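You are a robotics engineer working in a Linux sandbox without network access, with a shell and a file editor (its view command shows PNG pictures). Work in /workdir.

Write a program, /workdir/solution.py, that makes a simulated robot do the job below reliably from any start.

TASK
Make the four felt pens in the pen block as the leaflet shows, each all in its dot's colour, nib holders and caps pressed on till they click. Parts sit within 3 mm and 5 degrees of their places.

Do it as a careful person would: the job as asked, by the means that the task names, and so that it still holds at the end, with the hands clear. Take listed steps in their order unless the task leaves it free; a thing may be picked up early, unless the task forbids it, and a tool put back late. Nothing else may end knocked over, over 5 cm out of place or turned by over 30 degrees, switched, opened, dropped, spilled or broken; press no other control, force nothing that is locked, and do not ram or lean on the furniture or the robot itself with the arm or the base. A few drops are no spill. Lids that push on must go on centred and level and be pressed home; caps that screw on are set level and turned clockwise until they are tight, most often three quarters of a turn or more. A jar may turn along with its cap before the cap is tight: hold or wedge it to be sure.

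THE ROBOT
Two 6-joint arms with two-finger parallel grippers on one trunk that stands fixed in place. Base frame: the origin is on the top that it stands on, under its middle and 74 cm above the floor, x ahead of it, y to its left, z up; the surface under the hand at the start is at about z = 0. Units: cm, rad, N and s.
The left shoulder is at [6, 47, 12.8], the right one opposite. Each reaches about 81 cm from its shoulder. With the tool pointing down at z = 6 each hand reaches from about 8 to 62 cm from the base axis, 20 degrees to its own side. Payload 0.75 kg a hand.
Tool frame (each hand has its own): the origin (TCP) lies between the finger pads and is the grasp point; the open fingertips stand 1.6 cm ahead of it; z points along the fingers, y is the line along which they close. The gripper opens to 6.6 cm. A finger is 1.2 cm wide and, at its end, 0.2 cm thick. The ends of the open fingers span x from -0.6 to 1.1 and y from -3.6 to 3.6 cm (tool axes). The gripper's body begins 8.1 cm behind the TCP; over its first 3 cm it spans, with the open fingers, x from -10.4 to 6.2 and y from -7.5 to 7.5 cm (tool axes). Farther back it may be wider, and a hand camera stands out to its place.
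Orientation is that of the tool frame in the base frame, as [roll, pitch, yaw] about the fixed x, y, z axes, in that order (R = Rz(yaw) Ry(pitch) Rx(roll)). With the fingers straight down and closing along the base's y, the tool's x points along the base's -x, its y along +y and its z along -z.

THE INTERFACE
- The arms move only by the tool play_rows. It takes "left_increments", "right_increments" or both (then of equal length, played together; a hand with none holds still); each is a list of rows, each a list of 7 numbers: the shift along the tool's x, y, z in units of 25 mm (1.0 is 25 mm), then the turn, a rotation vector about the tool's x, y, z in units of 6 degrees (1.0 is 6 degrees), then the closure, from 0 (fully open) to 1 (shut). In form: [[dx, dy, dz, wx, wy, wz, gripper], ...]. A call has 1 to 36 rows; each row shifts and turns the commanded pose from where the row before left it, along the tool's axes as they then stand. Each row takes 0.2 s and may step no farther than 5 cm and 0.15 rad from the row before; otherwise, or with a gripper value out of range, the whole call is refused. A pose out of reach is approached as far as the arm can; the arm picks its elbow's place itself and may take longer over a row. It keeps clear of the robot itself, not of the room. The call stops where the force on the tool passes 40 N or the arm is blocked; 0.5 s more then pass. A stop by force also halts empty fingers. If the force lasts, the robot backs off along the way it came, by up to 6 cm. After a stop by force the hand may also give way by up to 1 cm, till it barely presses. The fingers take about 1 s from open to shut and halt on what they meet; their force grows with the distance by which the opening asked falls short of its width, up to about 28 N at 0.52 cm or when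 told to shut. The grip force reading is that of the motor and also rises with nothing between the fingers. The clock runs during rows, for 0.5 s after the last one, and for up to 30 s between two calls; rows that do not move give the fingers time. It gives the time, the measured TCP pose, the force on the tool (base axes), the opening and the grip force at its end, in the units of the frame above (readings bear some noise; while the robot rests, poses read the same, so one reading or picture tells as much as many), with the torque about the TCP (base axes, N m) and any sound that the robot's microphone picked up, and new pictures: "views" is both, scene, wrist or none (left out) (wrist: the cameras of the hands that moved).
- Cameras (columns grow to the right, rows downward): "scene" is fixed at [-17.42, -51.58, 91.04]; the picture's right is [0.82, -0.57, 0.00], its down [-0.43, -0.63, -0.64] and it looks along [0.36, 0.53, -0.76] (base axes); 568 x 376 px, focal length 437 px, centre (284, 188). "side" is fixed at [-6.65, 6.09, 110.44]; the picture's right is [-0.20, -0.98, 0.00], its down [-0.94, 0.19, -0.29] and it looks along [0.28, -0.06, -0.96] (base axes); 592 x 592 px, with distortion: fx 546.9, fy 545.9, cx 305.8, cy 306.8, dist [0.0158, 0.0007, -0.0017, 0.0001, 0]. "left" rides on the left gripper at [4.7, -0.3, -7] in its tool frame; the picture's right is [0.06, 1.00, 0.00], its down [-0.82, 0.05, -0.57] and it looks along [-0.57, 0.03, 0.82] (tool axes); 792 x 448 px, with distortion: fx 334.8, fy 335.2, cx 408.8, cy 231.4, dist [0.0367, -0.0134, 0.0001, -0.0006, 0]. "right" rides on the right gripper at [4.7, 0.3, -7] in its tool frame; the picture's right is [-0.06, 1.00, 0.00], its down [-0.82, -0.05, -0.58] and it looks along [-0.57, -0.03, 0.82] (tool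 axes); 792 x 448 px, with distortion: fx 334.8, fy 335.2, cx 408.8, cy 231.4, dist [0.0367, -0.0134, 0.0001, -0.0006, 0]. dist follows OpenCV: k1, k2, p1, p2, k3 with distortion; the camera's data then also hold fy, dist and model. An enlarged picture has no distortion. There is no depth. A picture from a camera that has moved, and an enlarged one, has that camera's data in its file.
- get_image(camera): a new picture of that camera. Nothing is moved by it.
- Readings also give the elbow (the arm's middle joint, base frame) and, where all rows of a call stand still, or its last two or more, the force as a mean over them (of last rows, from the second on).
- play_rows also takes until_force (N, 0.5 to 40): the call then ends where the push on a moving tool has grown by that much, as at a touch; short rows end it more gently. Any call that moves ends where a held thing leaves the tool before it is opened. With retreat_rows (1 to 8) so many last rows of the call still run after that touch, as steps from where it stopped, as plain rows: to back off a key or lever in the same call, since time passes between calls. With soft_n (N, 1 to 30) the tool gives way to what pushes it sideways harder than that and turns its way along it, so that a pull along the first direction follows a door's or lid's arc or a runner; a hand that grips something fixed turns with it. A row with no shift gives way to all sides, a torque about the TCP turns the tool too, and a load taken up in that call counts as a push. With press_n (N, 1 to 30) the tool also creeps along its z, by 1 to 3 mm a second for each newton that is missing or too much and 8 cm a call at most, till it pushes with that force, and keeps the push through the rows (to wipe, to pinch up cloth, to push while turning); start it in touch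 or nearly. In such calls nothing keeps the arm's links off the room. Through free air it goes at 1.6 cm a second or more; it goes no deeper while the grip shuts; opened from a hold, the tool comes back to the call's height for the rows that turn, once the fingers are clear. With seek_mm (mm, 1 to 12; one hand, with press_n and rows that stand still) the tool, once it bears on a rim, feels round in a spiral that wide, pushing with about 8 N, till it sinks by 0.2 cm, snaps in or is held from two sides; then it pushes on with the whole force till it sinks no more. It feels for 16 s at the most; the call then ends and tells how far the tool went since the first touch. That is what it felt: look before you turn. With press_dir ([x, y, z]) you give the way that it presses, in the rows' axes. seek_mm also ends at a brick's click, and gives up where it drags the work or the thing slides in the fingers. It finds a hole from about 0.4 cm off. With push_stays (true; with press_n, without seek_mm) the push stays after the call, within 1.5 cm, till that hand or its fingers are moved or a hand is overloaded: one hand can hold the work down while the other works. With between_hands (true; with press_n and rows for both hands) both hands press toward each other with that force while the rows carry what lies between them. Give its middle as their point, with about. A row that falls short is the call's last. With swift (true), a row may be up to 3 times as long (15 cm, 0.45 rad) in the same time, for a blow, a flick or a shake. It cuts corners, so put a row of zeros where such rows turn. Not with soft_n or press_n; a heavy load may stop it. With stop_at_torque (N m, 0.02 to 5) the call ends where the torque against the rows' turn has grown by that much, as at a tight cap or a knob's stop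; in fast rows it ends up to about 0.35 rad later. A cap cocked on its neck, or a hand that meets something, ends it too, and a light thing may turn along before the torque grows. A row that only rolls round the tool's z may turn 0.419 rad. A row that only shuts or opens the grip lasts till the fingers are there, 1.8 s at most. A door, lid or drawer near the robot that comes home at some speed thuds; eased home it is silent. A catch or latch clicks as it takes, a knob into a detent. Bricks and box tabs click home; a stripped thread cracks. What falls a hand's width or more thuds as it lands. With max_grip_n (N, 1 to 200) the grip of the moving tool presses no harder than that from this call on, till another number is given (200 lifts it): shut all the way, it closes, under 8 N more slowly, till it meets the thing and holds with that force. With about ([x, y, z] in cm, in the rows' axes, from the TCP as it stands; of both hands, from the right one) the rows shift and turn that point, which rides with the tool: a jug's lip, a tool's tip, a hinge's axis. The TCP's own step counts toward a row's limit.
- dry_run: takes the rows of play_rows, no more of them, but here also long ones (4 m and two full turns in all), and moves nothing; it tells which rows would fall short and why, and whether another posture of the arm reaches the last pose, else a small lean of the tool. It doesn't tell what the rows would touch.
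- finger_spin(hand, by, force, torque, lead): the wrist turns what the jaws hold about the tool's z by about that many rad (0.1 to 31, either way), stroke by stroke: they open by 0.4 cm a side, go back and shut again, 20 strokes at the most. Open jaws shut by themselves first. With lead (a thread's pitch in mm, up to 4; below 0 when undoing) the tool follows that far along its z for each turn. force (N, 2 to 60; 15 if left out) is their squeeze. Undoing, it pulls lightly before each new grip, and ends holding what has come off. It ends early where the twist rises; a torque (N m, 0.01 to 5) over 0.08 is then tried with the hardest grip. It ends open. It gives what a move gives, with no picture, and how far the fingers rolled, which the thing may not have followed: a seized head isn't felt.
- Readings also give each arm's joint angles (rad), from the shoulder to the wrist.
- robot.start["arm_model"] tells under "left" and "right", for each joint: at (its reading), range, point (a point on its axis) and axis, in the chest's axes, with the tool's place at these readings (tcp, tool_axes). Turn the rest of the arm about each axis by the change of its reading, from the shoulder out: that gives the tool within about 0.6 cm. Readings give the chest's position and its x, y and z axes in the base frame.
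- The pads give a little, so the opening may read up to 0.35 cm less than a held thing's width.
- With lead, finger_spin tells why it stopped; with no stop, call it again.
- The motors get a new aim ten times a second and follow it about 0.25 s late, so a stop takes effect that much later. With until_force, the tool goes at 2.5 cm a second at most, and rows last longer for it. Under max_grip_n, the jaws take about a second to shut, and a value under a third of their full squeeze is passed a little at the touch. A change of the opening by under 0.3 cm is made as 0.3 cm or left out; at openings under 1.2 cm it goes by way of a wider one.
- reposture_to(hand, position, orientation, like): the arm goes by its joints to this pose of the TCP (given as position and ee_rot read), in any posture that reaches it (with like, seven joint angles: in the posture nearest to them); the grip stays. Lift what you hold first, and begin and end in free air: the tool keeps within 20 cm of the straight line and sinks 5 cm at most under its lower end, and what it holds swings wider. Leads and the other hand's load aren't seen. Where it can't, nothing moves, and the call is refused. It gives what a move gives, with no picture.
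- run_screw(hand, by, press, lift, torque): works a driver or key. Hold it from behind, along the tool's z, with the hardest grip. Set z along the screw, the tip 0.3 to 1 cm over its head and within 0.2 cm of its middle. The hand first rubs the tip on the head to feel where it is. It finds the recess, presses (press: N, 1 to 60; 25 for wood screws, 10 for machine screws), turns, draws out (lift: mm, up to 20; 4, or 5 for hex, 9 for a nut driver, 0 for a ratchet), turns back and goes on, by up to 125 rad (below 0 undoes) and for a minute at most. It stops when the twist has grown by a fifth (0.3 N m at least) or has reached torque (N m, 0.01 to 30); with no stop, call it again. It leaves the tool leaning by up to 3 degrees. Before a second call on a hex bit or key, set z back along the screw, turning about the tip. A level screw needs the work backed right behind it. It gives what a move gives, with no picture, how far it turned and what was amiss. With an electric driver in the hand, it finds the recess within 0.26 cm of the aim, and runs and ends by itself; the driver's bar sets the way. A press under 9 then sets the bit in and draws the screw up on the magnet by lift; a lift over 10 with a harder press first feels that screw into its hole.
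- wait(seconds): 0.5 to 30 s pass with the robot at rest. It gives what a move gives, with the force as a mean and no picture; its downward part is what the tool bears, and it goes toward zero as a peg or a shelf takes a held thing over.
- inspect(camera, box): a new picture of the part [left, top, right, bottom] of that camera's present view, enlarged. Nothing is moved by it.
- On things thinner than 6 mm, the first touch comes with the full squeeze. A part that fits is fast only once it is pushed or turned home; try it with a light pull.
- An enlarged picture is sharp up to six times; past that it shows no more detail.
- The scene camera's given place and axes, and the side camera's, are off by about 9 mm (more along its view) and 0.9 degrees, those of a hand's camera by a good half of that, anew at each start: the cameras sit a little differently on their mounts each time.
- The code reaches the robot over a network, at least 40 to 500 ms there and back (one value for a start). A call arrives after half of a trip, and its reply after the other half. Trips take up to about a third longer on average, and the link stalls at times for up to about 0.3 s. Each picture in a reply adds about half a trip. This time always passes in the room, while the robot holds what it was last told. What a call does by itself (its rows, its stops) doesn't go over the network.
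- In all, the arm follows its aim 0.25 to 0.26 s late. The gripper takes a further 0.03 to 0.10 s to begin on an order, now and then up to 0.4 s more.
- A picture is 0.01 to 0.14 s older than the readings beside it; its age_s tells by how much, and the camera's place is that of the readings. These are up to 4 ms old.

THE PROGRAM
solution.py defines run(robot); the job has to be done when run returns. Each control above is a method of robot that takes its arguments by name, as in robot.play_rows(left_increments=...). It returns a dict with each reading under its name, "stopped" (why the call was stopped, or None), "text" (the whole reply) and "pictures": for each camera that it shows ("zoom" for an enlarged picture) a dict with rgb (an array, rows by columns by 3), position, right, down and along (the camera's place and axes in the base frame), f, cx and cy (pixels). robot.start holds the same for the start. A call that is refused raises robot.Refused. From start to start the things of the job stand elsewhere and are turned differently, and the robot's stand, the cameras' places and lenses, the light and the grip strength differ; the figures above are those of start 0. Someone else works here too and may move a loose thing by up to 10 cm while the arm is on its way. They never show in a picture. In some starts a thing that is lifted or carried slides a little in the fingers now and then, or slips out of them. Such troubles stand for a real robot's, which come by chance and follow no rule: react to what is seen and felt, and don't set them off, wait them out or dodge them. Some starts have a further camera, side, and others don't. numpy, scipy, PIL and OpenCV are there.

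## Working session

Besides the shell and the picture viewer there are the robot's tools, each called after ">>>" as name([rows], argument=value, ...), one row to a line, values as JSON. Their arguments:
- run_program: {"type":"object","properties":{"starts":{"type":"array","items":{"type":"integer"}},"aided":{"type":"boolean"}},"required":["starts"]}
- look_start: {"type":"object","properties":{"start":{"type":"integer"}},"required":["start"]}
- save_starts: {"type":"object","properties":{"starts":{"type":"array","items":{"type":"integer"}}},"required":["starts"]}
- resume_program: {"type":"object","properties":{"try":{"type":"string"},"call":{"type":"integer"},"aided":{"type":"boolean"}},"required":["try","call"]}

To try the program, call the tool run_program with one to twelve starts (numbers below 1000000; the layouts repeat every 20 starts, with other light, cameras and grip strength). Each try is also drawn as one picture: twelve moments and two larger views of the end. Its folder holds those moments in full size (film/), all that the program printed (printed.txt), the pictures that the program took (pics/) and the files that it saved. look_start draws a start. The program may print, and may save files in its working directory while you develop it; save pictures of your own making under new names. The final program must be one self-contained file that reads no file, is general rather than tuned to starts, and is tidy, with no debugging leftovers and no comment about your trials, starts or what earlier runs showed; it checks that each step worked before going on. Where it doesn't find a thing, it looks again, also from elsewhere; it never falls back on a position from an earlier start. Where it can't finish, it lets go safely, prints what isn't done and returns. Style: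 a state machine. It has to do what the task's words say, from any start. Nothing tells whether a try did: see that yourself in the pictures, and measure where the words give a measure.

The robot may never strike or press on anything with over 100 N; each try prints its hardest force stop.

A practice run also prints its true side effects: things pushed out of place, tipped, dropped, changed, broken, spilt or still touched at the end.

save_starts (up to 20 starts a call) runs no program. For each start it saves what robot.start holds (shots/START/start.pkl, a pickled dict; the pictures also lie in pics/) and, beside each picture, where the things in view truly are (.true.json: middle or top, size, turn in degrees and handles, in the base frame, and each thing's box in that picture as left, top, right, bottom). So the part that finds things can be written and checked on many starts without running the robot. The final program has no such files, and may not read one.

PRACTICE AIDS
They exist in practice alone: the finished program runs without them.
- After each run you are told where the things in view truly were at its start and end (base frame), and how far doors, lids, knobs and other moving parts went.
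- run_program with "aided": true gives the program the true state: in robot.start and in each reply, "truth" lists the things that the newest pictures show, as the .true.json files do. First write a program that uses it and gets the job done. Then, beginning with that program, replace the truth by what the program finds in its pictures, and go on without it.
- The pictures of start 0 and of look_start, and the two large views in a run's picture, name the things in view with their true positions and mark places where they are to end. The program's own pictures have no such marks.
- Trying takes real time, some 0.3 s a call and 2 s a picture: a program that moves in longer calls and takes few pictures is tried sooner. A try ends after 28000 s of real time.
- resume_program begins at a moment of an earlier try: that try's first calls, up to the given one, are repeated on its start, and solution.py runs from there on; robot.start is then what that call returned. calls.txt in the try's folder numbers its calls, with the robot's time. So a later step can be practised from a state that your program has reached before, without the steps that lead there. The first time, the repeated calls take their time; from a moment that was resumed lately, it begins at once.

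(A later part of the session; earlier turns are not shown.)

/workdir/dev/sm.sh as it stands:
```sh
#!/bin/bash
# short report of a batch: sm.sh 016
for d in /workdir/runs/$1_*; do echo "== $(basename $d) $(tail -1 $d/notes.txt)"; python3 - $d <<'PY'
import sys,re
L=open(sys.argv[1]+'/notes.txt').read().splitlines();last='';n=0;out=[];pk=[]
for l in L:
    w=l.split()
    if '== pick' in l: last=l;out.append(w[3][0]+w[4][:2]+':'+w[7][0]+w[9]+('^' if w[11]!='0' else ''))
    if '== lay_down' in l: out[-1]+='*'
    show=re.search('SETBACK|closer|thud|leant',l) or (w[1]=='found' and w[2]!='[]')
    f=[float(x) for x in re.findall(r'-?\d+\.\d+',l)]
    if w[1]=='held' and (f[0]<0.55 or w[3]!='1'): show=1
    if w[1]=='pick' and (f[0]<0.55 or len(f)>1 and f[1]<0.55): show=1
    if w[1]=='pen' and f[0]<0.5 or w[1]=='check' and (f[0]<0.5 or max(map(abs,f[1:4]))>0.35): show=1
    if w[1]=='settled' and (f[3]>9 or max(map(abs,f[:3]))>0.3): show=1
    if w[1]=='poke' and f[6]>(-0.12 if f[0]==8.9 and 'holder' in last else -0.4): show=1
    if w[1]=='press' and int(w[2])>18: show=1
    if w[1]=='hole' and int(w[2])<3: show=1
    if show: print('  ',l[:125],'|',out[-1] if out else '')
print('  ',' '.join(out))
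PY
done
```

```bash
cd /workdir/dev; ./sm.sh 016
```

```text
== 016_start24 v191 cpu 128.60
   v49 check 0.88 [-0.03  0.04 -0.52] [-0.00  0.00  1.00] | rba:l0
   v54 poke 8.90 [ 0.00 -0.00  0.59] [ 0.03 -0.08 -0.38] 2.50 | bco:l15
   v79 poke 8.90 [-0.02 -0.03  0.37] [0.09 0.12 0.06] 8.30 | gho:r78^
   v80 poke 8.90 [-0.10  0.03  0.46] [0.04 0.13 0.08] 9.40 | gho:r78^
   v81 poke 8.90 [0.15 0.01 0.41] [0.18 0.07 0.03] 9.50 | gho:r78^
   v82 poke 8.90 [0.12 0.16 0.46] [0.19 0.26 0.10] 8.30 | gho:r78^
   v83 poke 8.90 [-0.09  0.07  0.38] [0.11 0.28 0.08] 8.70 | gho:r78^
   v84 poke 8.90 [-0.10 -0.01  0.38] [-0.03  0.09  0.05] 8.20 | gho:r78^
   v85 poke 8.90 [-0.02 -0.09  0.44] [0.08 0.00 0.04] 7.60 | gho:r78^
   v119 pick 0.00 | yca:r25^
   v119 SETBACK the yellow cap is not where it was | yca:r25^
   v133 closer green cap [ 36.81 -25.71   1.89] True | yca:r25^
   v140 pick 0.00 | gca:r15^
   v140 SETBACK the green cap is not where it was | gca:r15^
   v153 pick 0.00 | gca:r25^
   v153 SETBACK the green cap is not where it was | gca:r25^
   v169 held 0.54 4 [-0.01 -0.00  0.02  0.00 -0.01] | gca:r15
   v172 pick 0.00 | bca:r65^
   v172 SETBACK the blue cap is not where it was | bca:r65^
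   bba:l15 gba:l0 yba:l0 rba:l0 bco:l15 gco:l15 yco:l0 rco:l0 gho:r78^ bho:r55^ rho:r105* rho:l45^ yho:r105^* yho:l45^ rca:r35^ yca:r25^ yca:r35^ gca:r15^ gca:r25^ gca:r15 bca:r65^ bca:r55^
== 016_start25 v143 cpu 96.55
   v27 pick 0.00 | bba:l45
   v27 SETBACK the blue barrel is not where it was | bba:l45
   bba:l45 bba:l55^ gba:l35 yba:l25 rba:l15 bco:r55^ gco:l55^ yco:l25 rco:l15 rho:r45^ yho:r15^ gho:r0 bho:r55^ rca:r45^ yca:r0 gca:r0 bca:r65^
== 016_start26 v368 cpu 198.99
   v30 poke 3.00 [-0.05 -0.04  0.48] [-0.01 -0.08 -0.30] 1.30 | bba:l15
   v31 poke 3.00 [ 0.07 -0.02  0.42] [ 0.09 -0.06 -0.26] 1.20 | bba:l15
   v32 poke 3.00 [0.17 0.03 0.63] [ 0.05 -0.06 -0.32] 1.50 | bba:l15
   v33 poke 3.00 [0.06 0.16 0.26] [ 0.06  0.11 -0.08] 2.60 | bba:l15
   v34 poke 3.00 [-0.07  0.10  0.54] [-0.04  0.06 -0.09] 3.80 | bba:l15
   v59 poke 8.90 [-0.01  0.04  0.53] [ 0.18 -0.33 -0.13] 6.70 | bco:l25
   v60 poke 8.90 [-0.00 -0.08  0.39] [ 0.09 -0.10 -0.11] 7.50 | bco:l25
   v61 poke 8.90 [0.20 0.00 0.43] [ 0.26 -0.04 -0.09] 4.90 | bco:l25
   v62 poke 8.90 [0.10 0.18 0.37] [ 0.17  0.07 -0.12] 5.20 | bco:l25
   v63 poke 8.90 [-0.13  0.13  0.48] [ 0.04 -0.21 -0.14] 12.10 | bco:l25
   v64 poke 8.90 [-0.13  0.00  0.39] [-0.06 -0.05 -0.11] 4.50 | bco:l25
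   v110 poke 8.90 [-0.01 -0.02  0.39] [ 0.19 -0.27  0.31] 12.30 | rho:l45^
   v111 poke 8.90 [-0.03  0.05  0.28] [ 0.08 -0.25 -0.05] 8.00 | rho:l45^
   v112 poke 8.90 [ 0.18 -0.01  0.36] [ 0.23 -0.20 -0.06] 9.20 | rho:l45^
   v113 poke 8.90 [0.07 0.19 0.26] [ 0.11 -0.14 -0.04] 9.00 | rho:l45^
   v114 poke 8.90 [-0.09  0.18  0.41] [ 0.00 -0.10 -0.03] 8.70 | rho:l45^
   v115 poke 8.90 [-0.16  0.08  0.40] [-0.05 -0.19 -0.02] 8.50 | rho:l45^
   v116 poke 8.90 [-0.05 -0.07  0.32] [ 0.06 -0.43 -0.01] 9.30 | rho:l45^
   v117 poke 8.90 [ 0.09 -0.11  0.52] [ 0.22 -0.41 -0.01] 8.50 | rho:l45^
   v118 poke 8.90 [ 0.30 -0.04  0.44] [ 0.35 -0.29 -0.03] 9.50 | rho:l45^
   v119 poke 8.90 [0.20 0.27 0.37] [ 0.09 -0.09 -0.06] 8.00 | rho:l45^
   v120 poke 8.90 [0.01 0.28 0.39] [ 0.03 -0.03 -0.08] 9.70 | rho:l45^
   v121 poke 8.90 [-0.16  0.25  0.41] [-0.11 -0.10 -0.08] 8.10 | rho:l45^
   v122 poke 8.90 [-0.34  0.00  0.44] [-0.08 -0.22 -0.07] 8.90 | rho:l45^
   v123 poke 8.90 [-0.22 -0.22  0.44] [-0.13 -0.46 -0.05] 10.10 | rho:l45^
   v124 poke 8.90 [-0.02 -0.28  0.32] [ 0.09 -0.43 -0.03] 9.30 | rho:l45^
   v125 poke 8.90 [ 0.22 -0.21  0.43] [ 0.34 -0.43 -0.04] 9.60 | rho:l45^
   v126 SETBACK the red holder does not go in | rho:l45^
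   v144 closer red core [27.53  8.00  6.34] False | rho:l45^
   v152 found [('core', 'red'), ('holder', 'red')] [25.69 31.86 -0.03] [ 27.54 -31.74   0.07] [41.94  4.61 -0.09] (np.float64(67 | rho:l45^
   v152 SETBACK the red core is not to be seen | rho:l45^
   v175 found [('core', 'red'), ('holder', 'red')] [25.94 32.11 -0.03] [ 27.44 -31.54   0.07] [41.69  4.36 -0.11] (np.float64(68 | rho:l45^
   v175 SETBACK the red core is not to be seen | rho:l45^
   v189 closer red holder [30.98  3.99  5.09] False | rho:l45^
   v201 found [('core', 'red'), ('holder', 'red')] [25.69 32.11 -0.05] [ 27.44 -31.74   0.07] [41.94  4.61 -0.11] (np.float64(68 | rho:l45^
   v201 SETBACK the red core is not to be seen | rho:l45^
   v224 found [('core', 'red'), ('holder', 'red')] [25.69 32.11 -0.05] [ 27.54 -31.74   0.07] [41.94  4.36 -0.09] (np.float64(68 | rho:l45^
   v224 SETBACK the red core is not to be seen | rho:l45^
   v247 found [('core', 'red'), ('holder', 'red')] [25.94 31.86 -0.03] [ 27.44 -31.64   0.07] [41.94  4.61 -0.11] (np.float64(68 | rho:l45^
   v249 SETBACK the yellow cap is not where it was | yca:r35^
   v272 found [('core', 'red'), ('holder', 'red')] [25.69 32.11 -0.05] [ 27.44 -31.79   0.07] [41.94  4.61 -0.12] (np.float64(68 | yca:r35^
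   v276 held 0.72 4 [ 0.90  0.06 -0.24  0.02 -0.21] | yca:r45^
   v279 press 22 [-0.12  0.27 -0.29] 20.60 0 | yca:r45^
   v279 press 26 [-0.14  0.27 -0.30] 22.40 0 | yca:r45^
   v279 press 30 [-0.14  0.27 -0.32] 26.40 0 | yca:r45^
   v279 SETBACK the yellow cap did not click | yca:r45^
   v302 found [('core', 'red'), ('holder', 'red')] [25.69 32.11 -0.02] [ 27.54 -31.54   0.07] [41.69  4.36 -0.11] (np.float64(67 | yca:r45^
   v303 pick 0.00 | yca:l15^
   v303 SETBACK the yellow cap is not where it was | yca:l15^
   v326 found [('core', 'red'), ('holder', 'red'), ('cap', 'green')] [25.69 32.11 -0.03] [ 27.44 -31.74   0.07] [41.69  4.61 -0. | yca:l15^
   v327 pick 0.00 | yca:r15^
   v327 SETBACK the yellow cap is not where it was | yca:r15^
   v350 found [('core', 'red'), ('holder', 'red')] [25.69 32.11 -0.05] [ 27.59 -31.74   0.07] [41.69  4.61 -0.09] (np.float64(67 | yca:r15^
   v353 held 0.47 4 [-0.10 -0.02 -0.08  0.01  0.05] | yca:l0
   v366 check 0.31 [ 0.02 -0.00 -0.05] [-0.00 -0.00  1.00] | bca:r35^
   bba:l15 gba:l0 yba:l0 rba:l0 bco:l25 gco:l15 yco:l0 rco:l0 yho:r0 gho:r15^ bho:r55^ rho:r90* rho:l45^ yca:r35^ yca:r45^ yca:l15^ yca:r15^ yca:l0 gca:r45^ bca:r35^
== 016_start27 v246 cpu 122.07
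   v28 closer green holder [ 27.43 -32.84   3.17] True | 
   v50 hole 2 [0.07 0.01 0.00] | rba:l0
   v84 pick 0.77 0.51 [ 0.03  0.05 -0.18] [-0.06 -0.02  1.00] | gho:r15^
   v104 held 0.70 4 [ 0.73 -0.00 -0.10 -0.00 -0.18] | rca:r45^
   v104 SETBACK the right arm cannot follow that line | rca:r45^
   v107 press 22 [-0.27  0.24 -0.36] 15.40 0 | rca:r45^
   v107 press 26 [-0.20  0.26 -0.63] 23.50 1 | rca:r45^
   v109 pick 0.00 | yca:r25^
   v109 SETBACK the yellow cap is not where it was | yca:r25^
   v130 pen 0.47 [ 0.03  0.01 -0.11] [-0.01  0.00  1.00] | gca:r15^
   v132 check 0.00 [-0.02 -0.01 -0.04] [-0.01  0.00  1.00] | gca:r15^
   v132 SETBACK the green cap is not in its place | gca:r15^
   v155 found [('cap', 'red')] [32.32 38.24 -0.08] [ 30.62 -29.86   0.12] [47.32  8.99 -0.20] (np.float64(73.5), np.float64(-63. | gca:r15^
   v161 SETBACK the red cap is not to be seen | bca:r65^
   v184 found [('cap', 'red')] [32.07 37.49 -0.06] [ 30.67 -29.91   0.11] [47.57  9.24 -0.18] (np.float64(73.75), np.float64(-63 | bca:r65^
   v184 SETBACK the red cap is not to be seen | bca:r65^
   v198 press 22 [ 0.08 -0.18 -0.51] 20.50 0 | rca:l0
   v198 press 26 [ 0.06 -0.15 -0.58] 21.20 0 | rca:l0
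   v198 press 30 [ 0.02 -0.07 -1.60] 20.50 0 | rca:l0
   v198 SETBACK the red cap did not click | rca:l0
   v221 found [('cap', 'red')] [32.32 36.99 -0.06] [ 30.62 -29.91   0.12] [47.57  9.24 -0.18] (np.float64(73.5), np.float64(-63. | rca:l0
   v221 SETBACK the red cap is not to be seen | rca:l0
   v244 found [('cap', 'red')] [32.07 37.49 -0.06] [ 30.67 -30.01   0.12] [47.57  8.99 -0.20] (np.float64(73.25), np.float64(-63 | rca:l0
   bba:l15 gba:l0 yba:l0 rba:l0 bco:l15 gco:l15 yco:l0 rco:l0 rho:r55 gho:r15^ yho:r65^ bho:r45^ rca:r45^ yca:r25^ yca:r35^ gca:r15^ bca:r65^ rca:l0
== 016_start28 v368 cpu 213.24
   v84 poke 8.90 [0.01 0.07 0.46] [0.13 0.21 0.32] 8.60 | yho:r55^
   v85 poke 8.90 [-0.02  0.04  0.41] [0.17 0.23 0.34] 9.70 | yho:r55^
   v86 poke 8.90 [ 0.18 -0.06  0.31] [0.33 0.18 0.32] 9.40 | yho:r55^
   v87 poke 8.90 [0.06 0.12 0.35] [0.28 0.30 0.36] 9.80 | yho:r55^
   v88 poke 8.90 [-0.15  0.15  0.42] [0.15 0.35 0.36] 9.50 | yho:r55^
   v89 poke 8.90 [-0.14  0.04  0.32] [0.07 0.19 0.35] 7.80 | yho:r55^
   v90 poke 8.90 [-0.08 -0.17  0.39] [ 0.03 -0.00 -0.02] 8.00 | yho:r55^
   v91 poke 8.90 [ 0.06 -0.16  0.43] [ 0.16  0.07 -0.02] 7.50 | yho:r55^
   v92 poke 8.90 [0.23 0.00 0.35] [0.37 0.12 0.03] 6.70 | yho:r55^
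   v93 poke 8.90 [0.18 0.22 0.45] [0.38 0.36 0.05] 7.40 | yho:r55^
   v94 poke 8.90 [0.01 0.30 0.44] [0.18 0.38 0.03] 6.50 | yho:r55^
   v95 poke 8.90 [-0.28  0.17  0.36] [0.05 0.43 0.38] 8.60 | yho:r55^
   v96 poke 8.90 [-0.35  0.06  0.46] [-0.12  0.26  0.35] 8.70 | yho:r55^
   v97 poke 8.90 [-0.22 -0.19  0.46] [0.04 0.04 0.27] 7.20 | yho:r55^
   v98 poke 8.90 [ 0.05 -0.34  0.41] [ 0.14 -0.05  0.28] 8.50 | yho:r55^
   v99 poke 8.90 [ 0.22 -0.16  0.40] [0.31 0.01 0.04] 6.30 | yho:r55^
   v100 SETBACK the yellow holder does not go in | yho:r55^
   v123 found [('core', 'yellow'), ('holder', 'yellow')] [32.32 38.48 -0.03] [ 32.82 -27.72   0.01] [50.57 10.98  0.00] (np.floa | yho:r55^
   v123 SETBACK the yellow core is not to be seen | yho:r55^
   v146 found [('core', 'yellow'), ('holder', 'yellow')] [32.32 38.23 -0.02] [ 32.82 -27.57   0.02] [50.57 10.73  0.00] (np.floa | yho:r55^
   v146 SETBACK the yellow core is not to be seen | yho:r55^
   v169 found [('core', 'yellow'), ('holder', 'yellow')] [32.32 38.23 -0.03] [ 32.77 -27.72   0.00] [50.57 10.48 -0.01] (np.floa | yho:r55^
   v169 SETBACK the yellow core is not to be seen | yho:r55^
   v192 found [('core', 'yellow'), ('holder', 'yellow')] [32.32 38.23 -0.05] [ 32.97 -27.72   0.01] [50.32 10.73  0.02] (np.floa | yho:r55^
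   v192 SETBACK the yellow core is not to be seen | yho:r55^
   v215 found [('core', 'yellow'), ('holder', 'yellow')] [32.32 38.23 -0.03] [ 32.82 -27.62   0.02] [50.32 10.73 -0.01] (np.floa | yho:r55^
   v220 poke 8.90 [-0.06 -0.00  0.39] [ 0.09  0.19 -0.02] 6.70 | gho:r55^
   v221 poke 8.90 [-0.01 -0.00  0.43] [ 0.10  0.19 -0.06] 5.80 | gho:r55^
   v222 poke 8.90 [0.15 0.07 0.49] [ 0.24  0.23 -0.06] 6.60 | gho:r55^
   v223 poke 8.90 [0.03 0.12 0.33] [ 0.20  0.26 -0.06] 7.70 | gho:r55^
   v224 poke 8.90 [-0.06  0.09  0.40] [ 0.08  0.34 -0.04] 6.10 | gho:r55^
   v225 poke 8.90 [-0.17 -0.01  0.42] [-0.06  0.21 -0.05] 7.50 | gho:r55^
   v226 poke 8.90 [-0.09 -0.07  0.39] [ 0.10  0.04 -0.05] 6.40 | gho:r55^
   v227 poke 8.90 [ 0.06 -0.16  0.50] [ 0.15  0.08 -0.09] 7.30 | gho:r55^
   v228 poke 8.90 [0.29 0.01 0.46] [ 0.28  0.24 -0.06] 7.80 | gho:r55^
   v229 poke 8.90 [0.26 0.21 0.47] [ 0.30  0.40 -0.04] 6.60 | gho:r55^
   v230 poke 8.90 [0.00 0.24 0.35] [ 0.10  0.43 -0.04] 7.30 | gho:r55^
   v231 poke 8.90 [-0.15  0.21  0.41] [-0.07  0.35 -0.02] 6.30 | gho:r55^
   v232 poke 8.90 [-0.36 -0.03  0.39] [-0.11  0.20 -0.04] 7.80 | gho:r55^
   v233 poke 8.90 [-0.26 -0.21  0.31] [-0.08 -0.07 -0.07] 5.60 | gho:r55^
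   v234 poke 8.90 [-0.02 -0.25  0.41] [ 0.15 -0.16 -0.06] 7.30 | gho:r55^
   v235 poke 8.90 [ 0.26 -0.26  0.38] [ 0.18 -0.01 -0.02] 7.00 | gho:r55^
   v236 SETBACK the green holder does not go in | gho:r55^
   v259 found [('core', 'yellow'), ('core', 'green'), ('holder', 'yellow'), ('holder', 'green')] [32.32 38.48 -0.03] [ 32.87 -27 | gho:r55^
   v259 SETBACK the green core is not to be seen | gho:r55^
   v282 found [('core', 'yellow'), ('holder', 'yellow')] [32.07 38.23 -0.03] [ 32.87 -27.57   0.02] [50.32 10.73 -0.03] (np.floa | gho:r55^
   v294 pick 0.36 | rca:l35^
   v294 SETBACK the red cap is not where it was | rca:l35^
   v317 found [('core', 'yellow'), ('holder', 'yellow')] [32.32 38.48 -0.03] [ 32.72 -27.72   0.01] [50.32 10.98  0.00] (np.floa | rca:l35^
   v319 pick 0.00 | gca:r35^
   v319 SETBACK the green cap is not where it was | gca:r35^
   v333 closer yellow core [ 35.07 -23.45   1.96] False | gca:r35^
   v345 found [('core', 'yellow'), ('holder', 'yellow')] [32.32 38.48 -0.03] [ 32.92 -27.72   0.01] [50.32 10.73  0.00] (np.floa | gca:r35^
   v353 pick 0.48 0.69 [-0.01  0.21 -0.26] [ 0.44 -0.89  0.11] | bca:r35^
   bba:l15 gba:l0 yba:l0 rba:l0 bco:l15 gco:l15 yco:l0 rco:l0 rho:r45^ yho:r55^ gho:r55^ gho:r15^ bho:r65^ rca:l35^ gca:r35^ gca:r45^ bca:r35^ rca:r90* rca:r35^
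== 016_start29 v341 cpu 158.98
   v28 closer blue holder [ 24.29 -41.28   2.40] True | 
   v84 settled [ 0.37 -0.08 -0.02] 1.80 | yho:r65^
   v85 held 0.74 4 [ 0.12 -0.03 -0.52 -0.04 -0.01] | yho:r65^
   v87 press 22 [0.15 0.14 0.18] 24.50 0 | yho:r65^
   v87 press 26 [ 0.04  0.07 -0.19] 25.10 1 | yho:r65^
   v93 poke 8.90 [-0.07  0.12  0.50] [0.25 0.12 0.03] 9.10 | gho:r55^
   v106 pick 0.43 0.55 [-0.07 -0.64 -0.12] [0.04 1.00 0.01] | rca:r35^
   v106 settled [-0.09 -0.03  0.49] 5.90 | rca:r35^
   v107 held 0.78 4 [-0.33  0.00  0.55 -0.02  0.02] | rca:r35^
   v111 pick 0.00 | yca:r25^
   v111 SETBACK the yellow cap is not where it was | yca:r25^
   v129 pick 0.00 | gca:r15^
   v129 SETBACK the green cap is not where it was | gca:r15^
   v142 pick 0.00 | gca:r25^
   v142 SETBACK the green cap is not where it was | gca:r25^
   v179 pick 0.00 | bca:r15^
   v179 SETBACK the blue cap is not where it was | bca:r15^
   v202 found [('cap', 'blue')] [31.37 35.83  0.39] [ 33.02 -31.12   0.04] [51.12  8.58  0.00] (np.float64(74.0), np.float64(-63 | bca:r15^
   v202 SETBACK the blue cap is not to be seen | bca:r15^
   v225 found [('cap', 'blue')] [31.62 35.83  0.36] [ 33.02 -31.12   0.04] [51.12  8.83  0.02] (np.float64(73.25), np.float64(-6 | bca:r15^
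   v225 SETBACK the blue cap is not to be seen | bca:r15^
   v248 found [('cap', 'blue')] [31.37 35.58  0.38] [ 33.12 -31.07   0.05] [51.37  8.33  0.00] (np.float64(73.0), np.float64(-63 | bca:r15^
   v248 SETBACK the blue cap is not to be seen | bca:r15^
   v260 pick 0.00 | bca:l15^
   v260 SETBACK the blue cap is not where it was | bca:l15^
   v283 found [('cap', 'red'), ('cap', 'blue')] [31.62 35.58  0.41] [ 33.12 -31.17   0.05] [51.12  8.33  0.00] (np.float64(73.0) | bca:l15^
   v283 SETBACK the red cap is not to be seen | bca:l15^
   v295 pick 0.00 | rca:l15^
   v295 SETBACK the red cap is not where it was | rca:l15^
   v318 found [('cap', 'red'), ('cap', 'blue')] [31.37 36.08  0.39] [ 33.02 -31.12   0.04] [51.12  8.33  0.02] (np.float64(73.5) | rca:l15^
   v318 SETBACK the red cap is not to be seen | rca:l15^
   v341 found [('cap', 'red'), ('cap', 'blue')] [31.37 35.58  0.41] [ 33.07 -31.12   0.04] [51.12  8.08  0.02] (np.float64(73.0) | rca:l15^
   v341 SETBACK the red cap is not to be seen | rca:l15^
   bba:l15 gba:l0 yba:l0 rba:l0 bco:l15 gco:l15 yco:l0 rco:l0 rho:r45^ yho:r65^ gho:r55^ bho:r105^* bho:r45^ rca:r35^ yca:r25^ yca:r35^ gca:r15^ gca:r25^ gca:r15 bca:r78^ bca:r15^ bca:l15^ rca:l15^
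```

```bash
cd /workdir; wc -l src/*.py; ls runs | tail -20; cat dev/b.sh; cat dev/ed.py; cat dev/sm.sh
```

```text
  111 src/a_head.py
  282 src/b_arm.py
  302 src/c_view.py
  337 src/d_parts.py
  111 src/e2_room.py
  110 src/e_world.py
   71 src/f_plan.py
  190 src/g_cell.py
  492 src/h_job.py
   45 src/z_debug.py
 2051 total
008_start19
009_start0
009_start13
009_start31
009_start6
010_start0
011_start0
012_start0
013_start0
014_start0
015_start20
015_start21
015_start22
015_start23
016_start24
016_start25
016_start26
016_start27
016_start28
016_start29
#!/bin/bash
/workdir/dev/mk.sh a_head.py b_arm.py c_view.py d_parts.py e_world.py e2_room.py f_plan.py g_cell.py h_job.py z_debug.py
import os;os.chdir('/workdir/src')
def sub(f,a,b,cnt=1):
    s=open(f).read()
    assert a in s,(f,a[:70])
    open(f,'w').write(s.replace(a,b,cnt))
def between(f,a,b,new):
    s=open(f).read();i=s.index(a);j=s.index(b,i) if b else len(s)
    open(f,'w').write(s[:i]+new+s[j:])
#!/bin/bash
# short report of a batch: sm.sh 016
for d in /workdir/runs/$1_*; do echo "== $(basename $d) $(tail -1 $d/notes.txt)"; python3 - $d <<'PY'
import sys,re
L=open(sys.argv[1]+'/notes.txt').read().splitlines();last='';n=0;out=[];pk=[]
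for l in L:
    w=l.split()
    if '== pick' in l: last=l;out.append(w[3][0]+w[4][:2]+':'+w[7][0]+w[9]+('^' if w[11]!='0' else ''))
    if '== lay_down' in l: out[-1]+='*'
    show=re.search('SETBACK|closer|thud|leant',l) or (w[1]=='found' and w[2]!='[]')
    f=[float(x) for x in re.findall(r'-?\d+\.\d+',l)]
    if w[1]=='held' and (f[0]<0.55 or w[3]!='1'): show=1
    if w[1]=='pick' and (f[0]<0.55 or len(f)>1 and f[1]<0.55): show=1
    if w[1]=='pen' and f[0]<0.5 or w[1]=='check' and (f[0]<0.5 or max(map(abs,f[1:4]))>0.35): show=1
    if w[1]=='settled' and (f[3]>9 or max(map(abs,f[:3]))>0.3): show=1
    if w[1]=='poke' and f[6]>(-0.12 if f[0]==8.9 and 'holder' in last else -0.4): show=1
    if w[1]=='press' and int(w[2])>18: show=1
    if w[1]=='hole' and int(w[2])<3: show=1
    if show: print('  ',l[:125],'|',out[-1] if out else '')
print('  ',' '.join(out))
PY
done
```

```bash
cd /workdir; cat src/a_head.py src/b_arm.py
```

```text
"""Assemble four felt pens in the pen block with two arms and their hand cameras.

Both arms first calibrate themselves on the block's dots and holes and survey the table.
A state machine then takes the parts in the leaflet's order (barrels, ink cores, nib
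holders, caps). Every part is measured before it is gripped, again in the fingers, and
once more where it was put. Lengths are in cm and angles in rad; poses are 4 x 4 matrices.
"""
import itertools
import re
from collections import Counter
from contextlib import suppress

import cv2
import numpy as np
from scipy.optimize import least_squares
from scipy.spatial.transform import Rotation

UP = np.array([0.0, 0.0, 1.0])
COLOURS = ("red", "yellow", "green", "blue")
LONG, SHORT = ("barrel", "core"), ("holder", "cap")
KINDS = LONG + SHORT

BLOCK_TOP = 4.0
HOLE_PITCH = 4.8
HOLE_RADIUS = 1.05
DOT_RADIUS = 0.75
DOT_OFFSET = 2.5
BOARD_TOP = 0.8
RACK_TOP = 3.2
PEG_TOP = 2.0
LEAFLET_LEAN = 0.35


class Setback(Exception):
    """A step did not work out; the state machine takes stock and tries again."""


# ---------------------------------------------------------------- geometry

def unit(v):
    return v / np.maximum(np.linalg.norm(v, axis=-1, keepdims=True), 1e-12)


def length(v):
    return np.linalg.norm(v, axis=-1)


def turn(axis, angle):
    """Rotation matrices about a coordinate axis."""
    angle = np.asarray(angle, float)
    matrix = np.zeros(angle.shape + (3, 3))
    i, j = (axis + 1) % 3, (axis + 2) % 3
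    matrix[..., axis, axis] = 1
    matrix[..., i, i] = matrix[..., j, j] = np.cos(angle)
    matrix[..., j, i] = np.sin(angle)
    matrix[..., i, j] = -np.sin(angle)
    return matrix


def from_rotvec(v):
    return Rotation.from_rotvec(v).as_matrix()


def to_rotvec(matrix):
    return Rotation.from_matrix(matrix).as_rotvec()


def frame(rotation=np.eye(3), origin=np.zeros(3)):
    origin = np.asarray(origin, float)
    pose = np.zeros(np.broadcast_shapes(rotation.shape[:-2], origin.shape[:-1]) + (4, 4))
    pose[..., :3, :3], pose[..., :3, 3], pose[..., 3, 3] = rotation, origin, 1
    return pose


def inverse(pose):
    back = np.swapaxes(pose[..., :3, :3], -1, -2)
    return frame(back, -(back @ pose[..., :3, 3:])[..., 0])


def apply(pose, points):
    """Carry points (3 or n x 3) through one pose or a stack of them."""
    points = np.asarray(points, float)
    origin = pose[..., :3, 3] if points.ndim == 1 else pose[..., None, :3, 3]
    return points @ np.swapaxes(pose[..., :3, :3], -1, -2) + origin


def shifted(pose, shift):
    return frame(pose[..., :3, :3], pose[..., :3, 3] + shift)


def twist(start, end):
    """Shift and rotation vector, in base axes, that lead from one pose to another."""
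    rotation = end[..., :3, :3] @ np.swapaxes(start[..., :3, :3], -1, -2)
    return np.concatenate([end[..., :3, 3] - start[..., :3, 3], to_rotvec(rotation)], -1)


def grid(*values):
    """All combinations of the given values, as one flat array for each."""
    return [axis.ravel() for axis in np.meshgrid(*values, indexing="ij")]


def circle(count):
    """Evenly spread level unit vectors."""
    return turn(2, np.arange(count) * 2 * np.pi / count)[..., 0]


def hand_rotation(heading, lean, roll):
    """Fingers down, then leaning toward a heading; without roll the camera is underneath."""
    return turn(2, heading) @ turn(1, np.pi - lean) @ turn(2, roll)


# ---------------------------------------------------------------- arms

UPPER_ARM = np.array([5.955, 0.0, 30.0])
FOREARM = 30.0
HAND = 19.98
FLANGE = np.array([[0.0, 0, 1], [0, 1, 0], [-1, 0, 0]])
FULL_OPENING = 6.59
TIP = 1.6
GRIP_DEPTH = 1.0
TOUCH = 9.0
JOINT_LOW = np.array([-1.5, -1.5, 0.56, -2.4, 0.25, -2.97])
JOINT_HIGH = np.array([1.32, 1.15, 2.7, 2.4, 2.1, 2.97])
ELBOW_SWING = 12.5
JOINT_STIFFNESS = np.array([150.0, 310, 500, 60, 150, 10])
FOLDED = np.array([-0.4, 1.5])
PARKED = np.array([0.0, -0.55, 1.7, 0.0, 1.9, 0.0])


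def links(q):
    """Elbow, wrist and tool pose relative to the shoulder."""
    waist = turn(2, q[..., 0])
    elbow = waist @ turn(1, q[..., 1]) @ UPPER_ARM
    fore = waist @ turn(1, q[..., 1] + q[..., 2] - np.pi / 2)
    wrist = elbow + FOREARM * fore[..., 0]
    tool = fore @ turn(0, q[..., 3]) @ turn(1, q[..., 4]) @ turn(0, q[..., 5]) @ FLANGE
    return elbow, wrist, frame(tool, wrist + HAND * tool[..., 2])


def joints_for(pose):
    """Joint angles for a tool pose relative to the shoulder; out of reach the elbow is straight."""
    wrist = pose[..., :3, 3] - HAND * pose[..., :3, 2]
    span, upper = length(wrist), length(UPPER_ARM)
    lift = np.arccos(np.clip((upper**2 + span**2 - FOREARM**2) / (2 * upper * span), -1, 1))
    bend = np.arccos(np.clip((span**2 - upper**2 - FOREARM**2) / (2 * upper * FOREARM), -1, 1))
    waist = np.arctan2(wrist[..., 1], wrist[..., 0])
    slope = np.arccos(wrist[..., 2] / span) - lift
    crank = np.arctan2(UPPER_ARM[0], UPPER_ARM[2])
    fore = turn(2, waist) @ turn(1, slope + bend - np.pi / 2)
    m = np.swapaxes(fore, -1, -2) @ pose[..., :3, :3] @ FLANGE.T
    return np.stack([waist, slope - crank, bend + crank,
                     np.arctan2(m[..., 1, 0], -m[..., 2, 0]),
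                     np.arccos(np.clip(m[..., 0, 0], -1, 1)),
                     np.arctan2(m[..., 0, 1], m[..., 0, 2])], -1)


def jacobian(q):
    """Tool twist for each joint's turn, one row for each joint."""
    return twist(links(q)[2], links(q + 1e-5 * np.eye(6))[2]) / 1e-5


def give(q):
    """How far each joint yields for each newton with which the fingertips push down."""
    _, _, tools = links(q + 1e-5 * np.eye(7, 6, -1))
    heights = apply(tools, [0, 0, GRIP_DEPTH])[:, 2]
    return (heights[0] - heights[1:]) / 1e-3 / JOINT_STIFFNESS


def gravity_load(q):
    """Rough torque of the arm's own weight on each joint, N m."""
    elbow, wrist, tool = links(q[..., None, :] + 1e-4 * np.eye(7, 6, -1))
    hand = apply(tool, [-1.0, 0.0, -11.5])
    energy = 0.0981 * (0.9 * elbow[..., 2] + 0.6 * wrist[..., 2] + 0.95 * hand[..., 2])
    return (energy[..., :1] - energy[..., 1:]) / 1e-4


class Lag:
    """Learns how far each joint stays behind its command: sag, and a band of friction."""

    SAG = np.array([0, 1.8, 2.2, 0, 2, 0]) * 1e-3
    BAND = np.array([2.0, 3.3, 4.0, 2.3, 4.5, 2.3]) * 1e-3
    BAND_PER_LOAD = np.array([0, 1.35, 0.9, 8, 2, 0]) * 1e-3
    SCATTER = np.array([1.6, 2.2, 2.5, 8, 3, 8]) * 1e-3

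    def __init__(self):
        self.state = np.zeros((6, 2))
        self.doubt = np.tile(np.diag([5e-3, 1.2e-3]) ** 2, (6, 1, 1))
        self.sense = np.zeros(6)

    def predict(self, q):
        load = gravity_load(q)
        band = self.BAND + self.BAND_PER_LOAD * np.abs(load) + self.state[:, 1]
        return self.SAG * load + self.state[:, 0] - self.sense * np.maximum(band, 0)

    def learn(self, q, lag, travel):
        """Kalman step for the joints that were asked to move by the given amounts."""
        self.doubt[:, 0, 0] += (4e-3 * travel.sum() + 4e-4) ** 2
        self.doubt[:, 1, 1] += (1e-3 * travel.sum()) ** 2
        surprise = lag - self.predict(q)
        for j in np.flatnonzero(travel):
            seen = np.array([1, -self.sense[j]])
            gain = self.doubt[j] @ seen / (seen @ self.doubt[j] @ seen + self.SCATTER[j] ** 2)
            self.state[j] += gain * surprise[j]
            self.doubt[j] -= np.outer(gain, seen @ self.doubt[j])


class Arm:
    """One arm: its calibration, its latest readings and its moves."""

    def __init__(self, robot, name):
        self.robot, self.name = robot, name
        side = 1 if name == "right" else -1
        self.mirror = np.array([side, 1, 1, side, 1, side])
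        start = robot.start
        self.base = frame(origin=np.add(start["chest position"],
                                        start["arm_model"][name]["point"][1]))
        self.lag = Lag()
        self.closure = self.force = 0.0
        self.clicks = 0
        self.fingertips = None
        self.read(start)
        self.aim = self.reading
        self.lens = {k: start["pictures"][name][k] for k in ("f", "cx", "cy")}
        self.size = start["pictures"][name]["rgb"].shape[1::-1]
        self.given_mount = inverse(self.reading) @ camera_pose(start["pictures"][name])
        self.calibrate(np.zeros(len(CALIBRATION_DOUBT)))

    def calibrate(self, values):
        self.calibration = values
        self.offset, self.flex = values[:6], np.array([0, values[6], values[7], 0, 0, 0])
        self.mount = self.given_mount @ frame(from_rotvec(values[11:14]), values[8:11])

    def true_joints(self, q):
        return q + self.offset + self.flex * gravity_load(q)

    def pose(self, q=None):
        """True tool pose at the given joint readings, or at the present ones."""
        return self.base @ links(self.true_joints(self.q if q is None else q))[2]

    def solve(self, pose):
        """Joint readings at which the tool truly has this pose."""
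        q = joints_for(inverse(self.base) @ pose) - self.offset
        return q - self.flex * gravity_load(q)

    def room(self, q):
        """Distance to the nearest limit of the working range; negative outside it."""
        q = q * self.mirror
        swing = ELBOW_SWING / UPPER_ARM[2] + np.sin(q[..., 0]) * np.sin(q[..., 1])
        return np.minimum(np.minimum(q - JOINT_LOW, JOINT_HIGH - q).min(-1), swing)

    def read(self, reply):
        """Take over a reply; the pose reading sharpens the coarse joint readings."""
        name = self.name
        self.reading = frame(Rotation.from_euler("xyz", reply[name + "_ee_rot"]).as_matrix(),
                             reply[name + "_position"])
        q = np.delete(reply[name + "_joint angles"], 2) * self.mirror
        weight = 1 / np.repeat([0.012, 8e-4], 3)
        rows = np.vstack([(jacobian(q) * weight).T, np.eye(6) / 6e-4])
        misfit = np.r_[twist(self.base @ links(q)[2], self.reading) * weight, np.zeros(6)]
        self.q = q + np.linalg.lstsq(rows, misfit, rcond=None)[0]
        self.opening = reply[name + "_gripper_width"]
        self.load = reply[name + "_wrist_force"][2]
        self.listen(reply)

    def listen(self, reply):
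        self.clicks += bool(re.search(r"heard.*(snap|click)", reply.get("text", "")))

    def send(self, aims):
        """Play commanded poses as rows."""
        rows, poses = [], []
        last = self.aim
        for aim in aims:
            step = twist(last, aim)
            count = int(max(length(step[:3]) / 4.8, length(step[3:]) / 0.145)) + 1
            step /= count
            for _ in range(count):
                back = last[:3, :3].T
                row = np.r_[back @ step[:3] / 2.5, np.degrees(back @ step[3:]) / 6, self.closure]
                last = frame(from_rotvec(step[3:]) @ last[:3, :3], last[:3, 3] + step[:3])
                rows.append(row.tolist())
                poses.append(last)
        for first in range(0, len(rows), 36):
            reply = self.robot.play_rows(**{self.name + "_increments": rows[first:first + 36]})
            self.read(reply)
            self.aim = poses[first:first + 36][-1]
            if reply["stopped"] or "out of reach" in reply["text"]:
                self.aim, self.force = self.reading, 0.0
                self.lag.doubt[:, 0, 0] += 1e-2**2
                raise Setback(f"the {self.name} arm stopped: {reply['stopped'] or 'out of reach'}")

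    def follow(self, path, force=None):
        """Run through joint readings, one a row, leading each joint by its lag.

        With a force (N, downward) the command also leads by as much as the joints will yield.
        """
        q, travel, aims = self.q, np.zeros(6), []
        self.lag.sense = np.zeros(6)
        for goal, push in zip(path, np.linspace(self.force, force or 0, len(path) + 1)[1:]):
            moving = np.abs(goal - q) > 8e-4
            self.lag.sense = np.where(moving, np.sign(goal - q), self.lag.sense)
            travel += np.abs(goal - q) * moving
            q = np.where(moving, goal, q)
            aims.append(goal - self.lag.predict(goal) + push * give(goal))
        self.force = force or 0
        self.send(self.base @ links(np.array(aims + aims[-1:]))[2])
        if force is None and self.load < TOUCH:
            self.lag.learn(self.q, self.q - aims[-1], travel)

    def sweep(self, corners, speed=3.2):
        """Move along straight lines in joint space, easing in and out."""
        path = polyline([self.q] + list(corners), 0.01)
        steps = twist(links(path[:-1])[2], links(path[1:])[2])
        effort = np.max([length(steps[:, :3]) / speed, length(steps[:, 3:]) / 0.135,
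                         np.abs(np.diff(path, axis=0)).max(1) / 0.2], 0)
        done = np.r_[0, np.cumsum(effort)]
        marks = eased(done[-1]) * done[-1]
        self.follow(np.stack([np.interp(marks, done, column) for column in path.T], 1))

    def glide(self, goal, speed=1.0, force=None):
        """Move the tool along a straight line to a true pose."""
        start = self.pose()
        step = twist(start, goal)
        share = eased(max(length(step[:3]) / speed, length(step[3:]) / 0.08))[:, None]
        poses = frame(from_rotvec(share * step[3:]) @ start[:3, :3],
                      start[:3, 3] + share * step[:3])
        path = self.solve(poses)
        if self.room(path).min() < min(self.room(self.q), 0) - 0.06:
            raise Setback(f"the {self.name} arm cannot follow that line")
        self.follow(path, force)

    def settle(self, goal, point, tolerance, tries=6):
        """Glide to a pose and correct until a point of the tool is there, within a box."""
        for _ in range(tries):
            self.glide(goal)
            if self.load > TOUCH:
                self.ease_off()
                break
            if length((apply(goal, point) - apply(self.pose(), point)) / tolerance) < 1:
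                break

    def ease_off(self):
        self.follow(np.tile(self.q, (2, 1)), 0)

    def grip(self, opening):
        self.closure = float(np.clip(1 - opening / FULL_OPENING, 0, 1))
        self.send([self.aim])

    def anchor(self):
        """Restate the present pose, so that the robot and this program agree on the command."""
        angles = Rotation.from_matrix(self.aim[:3, :3]).as_euler("xyz")
        try:
            self.read(self.robot.reposture_to(hand=self.name, position=self.aim[:3, 3].tolist(),
                                              orientation=angles.tolist()))
            self.lag.state[:, 0] = 0
        except self.robot.Refused:
            pass

    def pixels(self, poses, points):
        """Where the hand camera would see points from tool poses, and at what depth."""
        local = apply(inverse(poses @ self.mount), points)
        depth = np.maximum(local[..., 2:], 1.0)
        return self.lens["f"] * local[..., :2] / depth + (self.lens["cx"], self.lens["cy"]), depth

    def look(self, points=None, margin=1.5):
        """A picture from the hand camera, enlarged on the given points if there are any."""
        width, height = self.size
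        box = np.array([0, 0, width, height])
        if points is not None:
            pixels, depth = self.pixels(self.pose(), points)
            spare = self.lens["f"] * margin / depth
            low, high = (pixels - spare).min(0), (pixels + spare).max(0)
            half = np.clip(((high - low) / self.size).max(), 0.25, 1) * box[2:] / 2
            middle = np.clip((low + high) / 2, half, self.size - half)
            box = np.r_[middle - half, middle + half]
        reply = self.robot.inspect(camera=self.name, box=[int(round(v)) for v in box])
        self.listen(reply)
        return View(self, reply["pictures"]["zoom"])


def polyline(corners, spacing):
    pieces = [np.linspace(a, b, int(np.abs(b - a).max() / spacing) + 1, endpoint=False)
              for a, b in zip(corners, corners[1:])]
    return np.vstack(pieces + [corners[-1]])


def eased(steps):
    """Shares of a way, one a row, for a move that takes so many rows at full speed."""
    count = int(steps + 1.9)
    rows = np.arange(count)
    pace = np.minimum(1, np.minimum((rows + 1) / 2, (count - rows) / 2.5))
    return np.cumsum(pace) / pace.sum()
```

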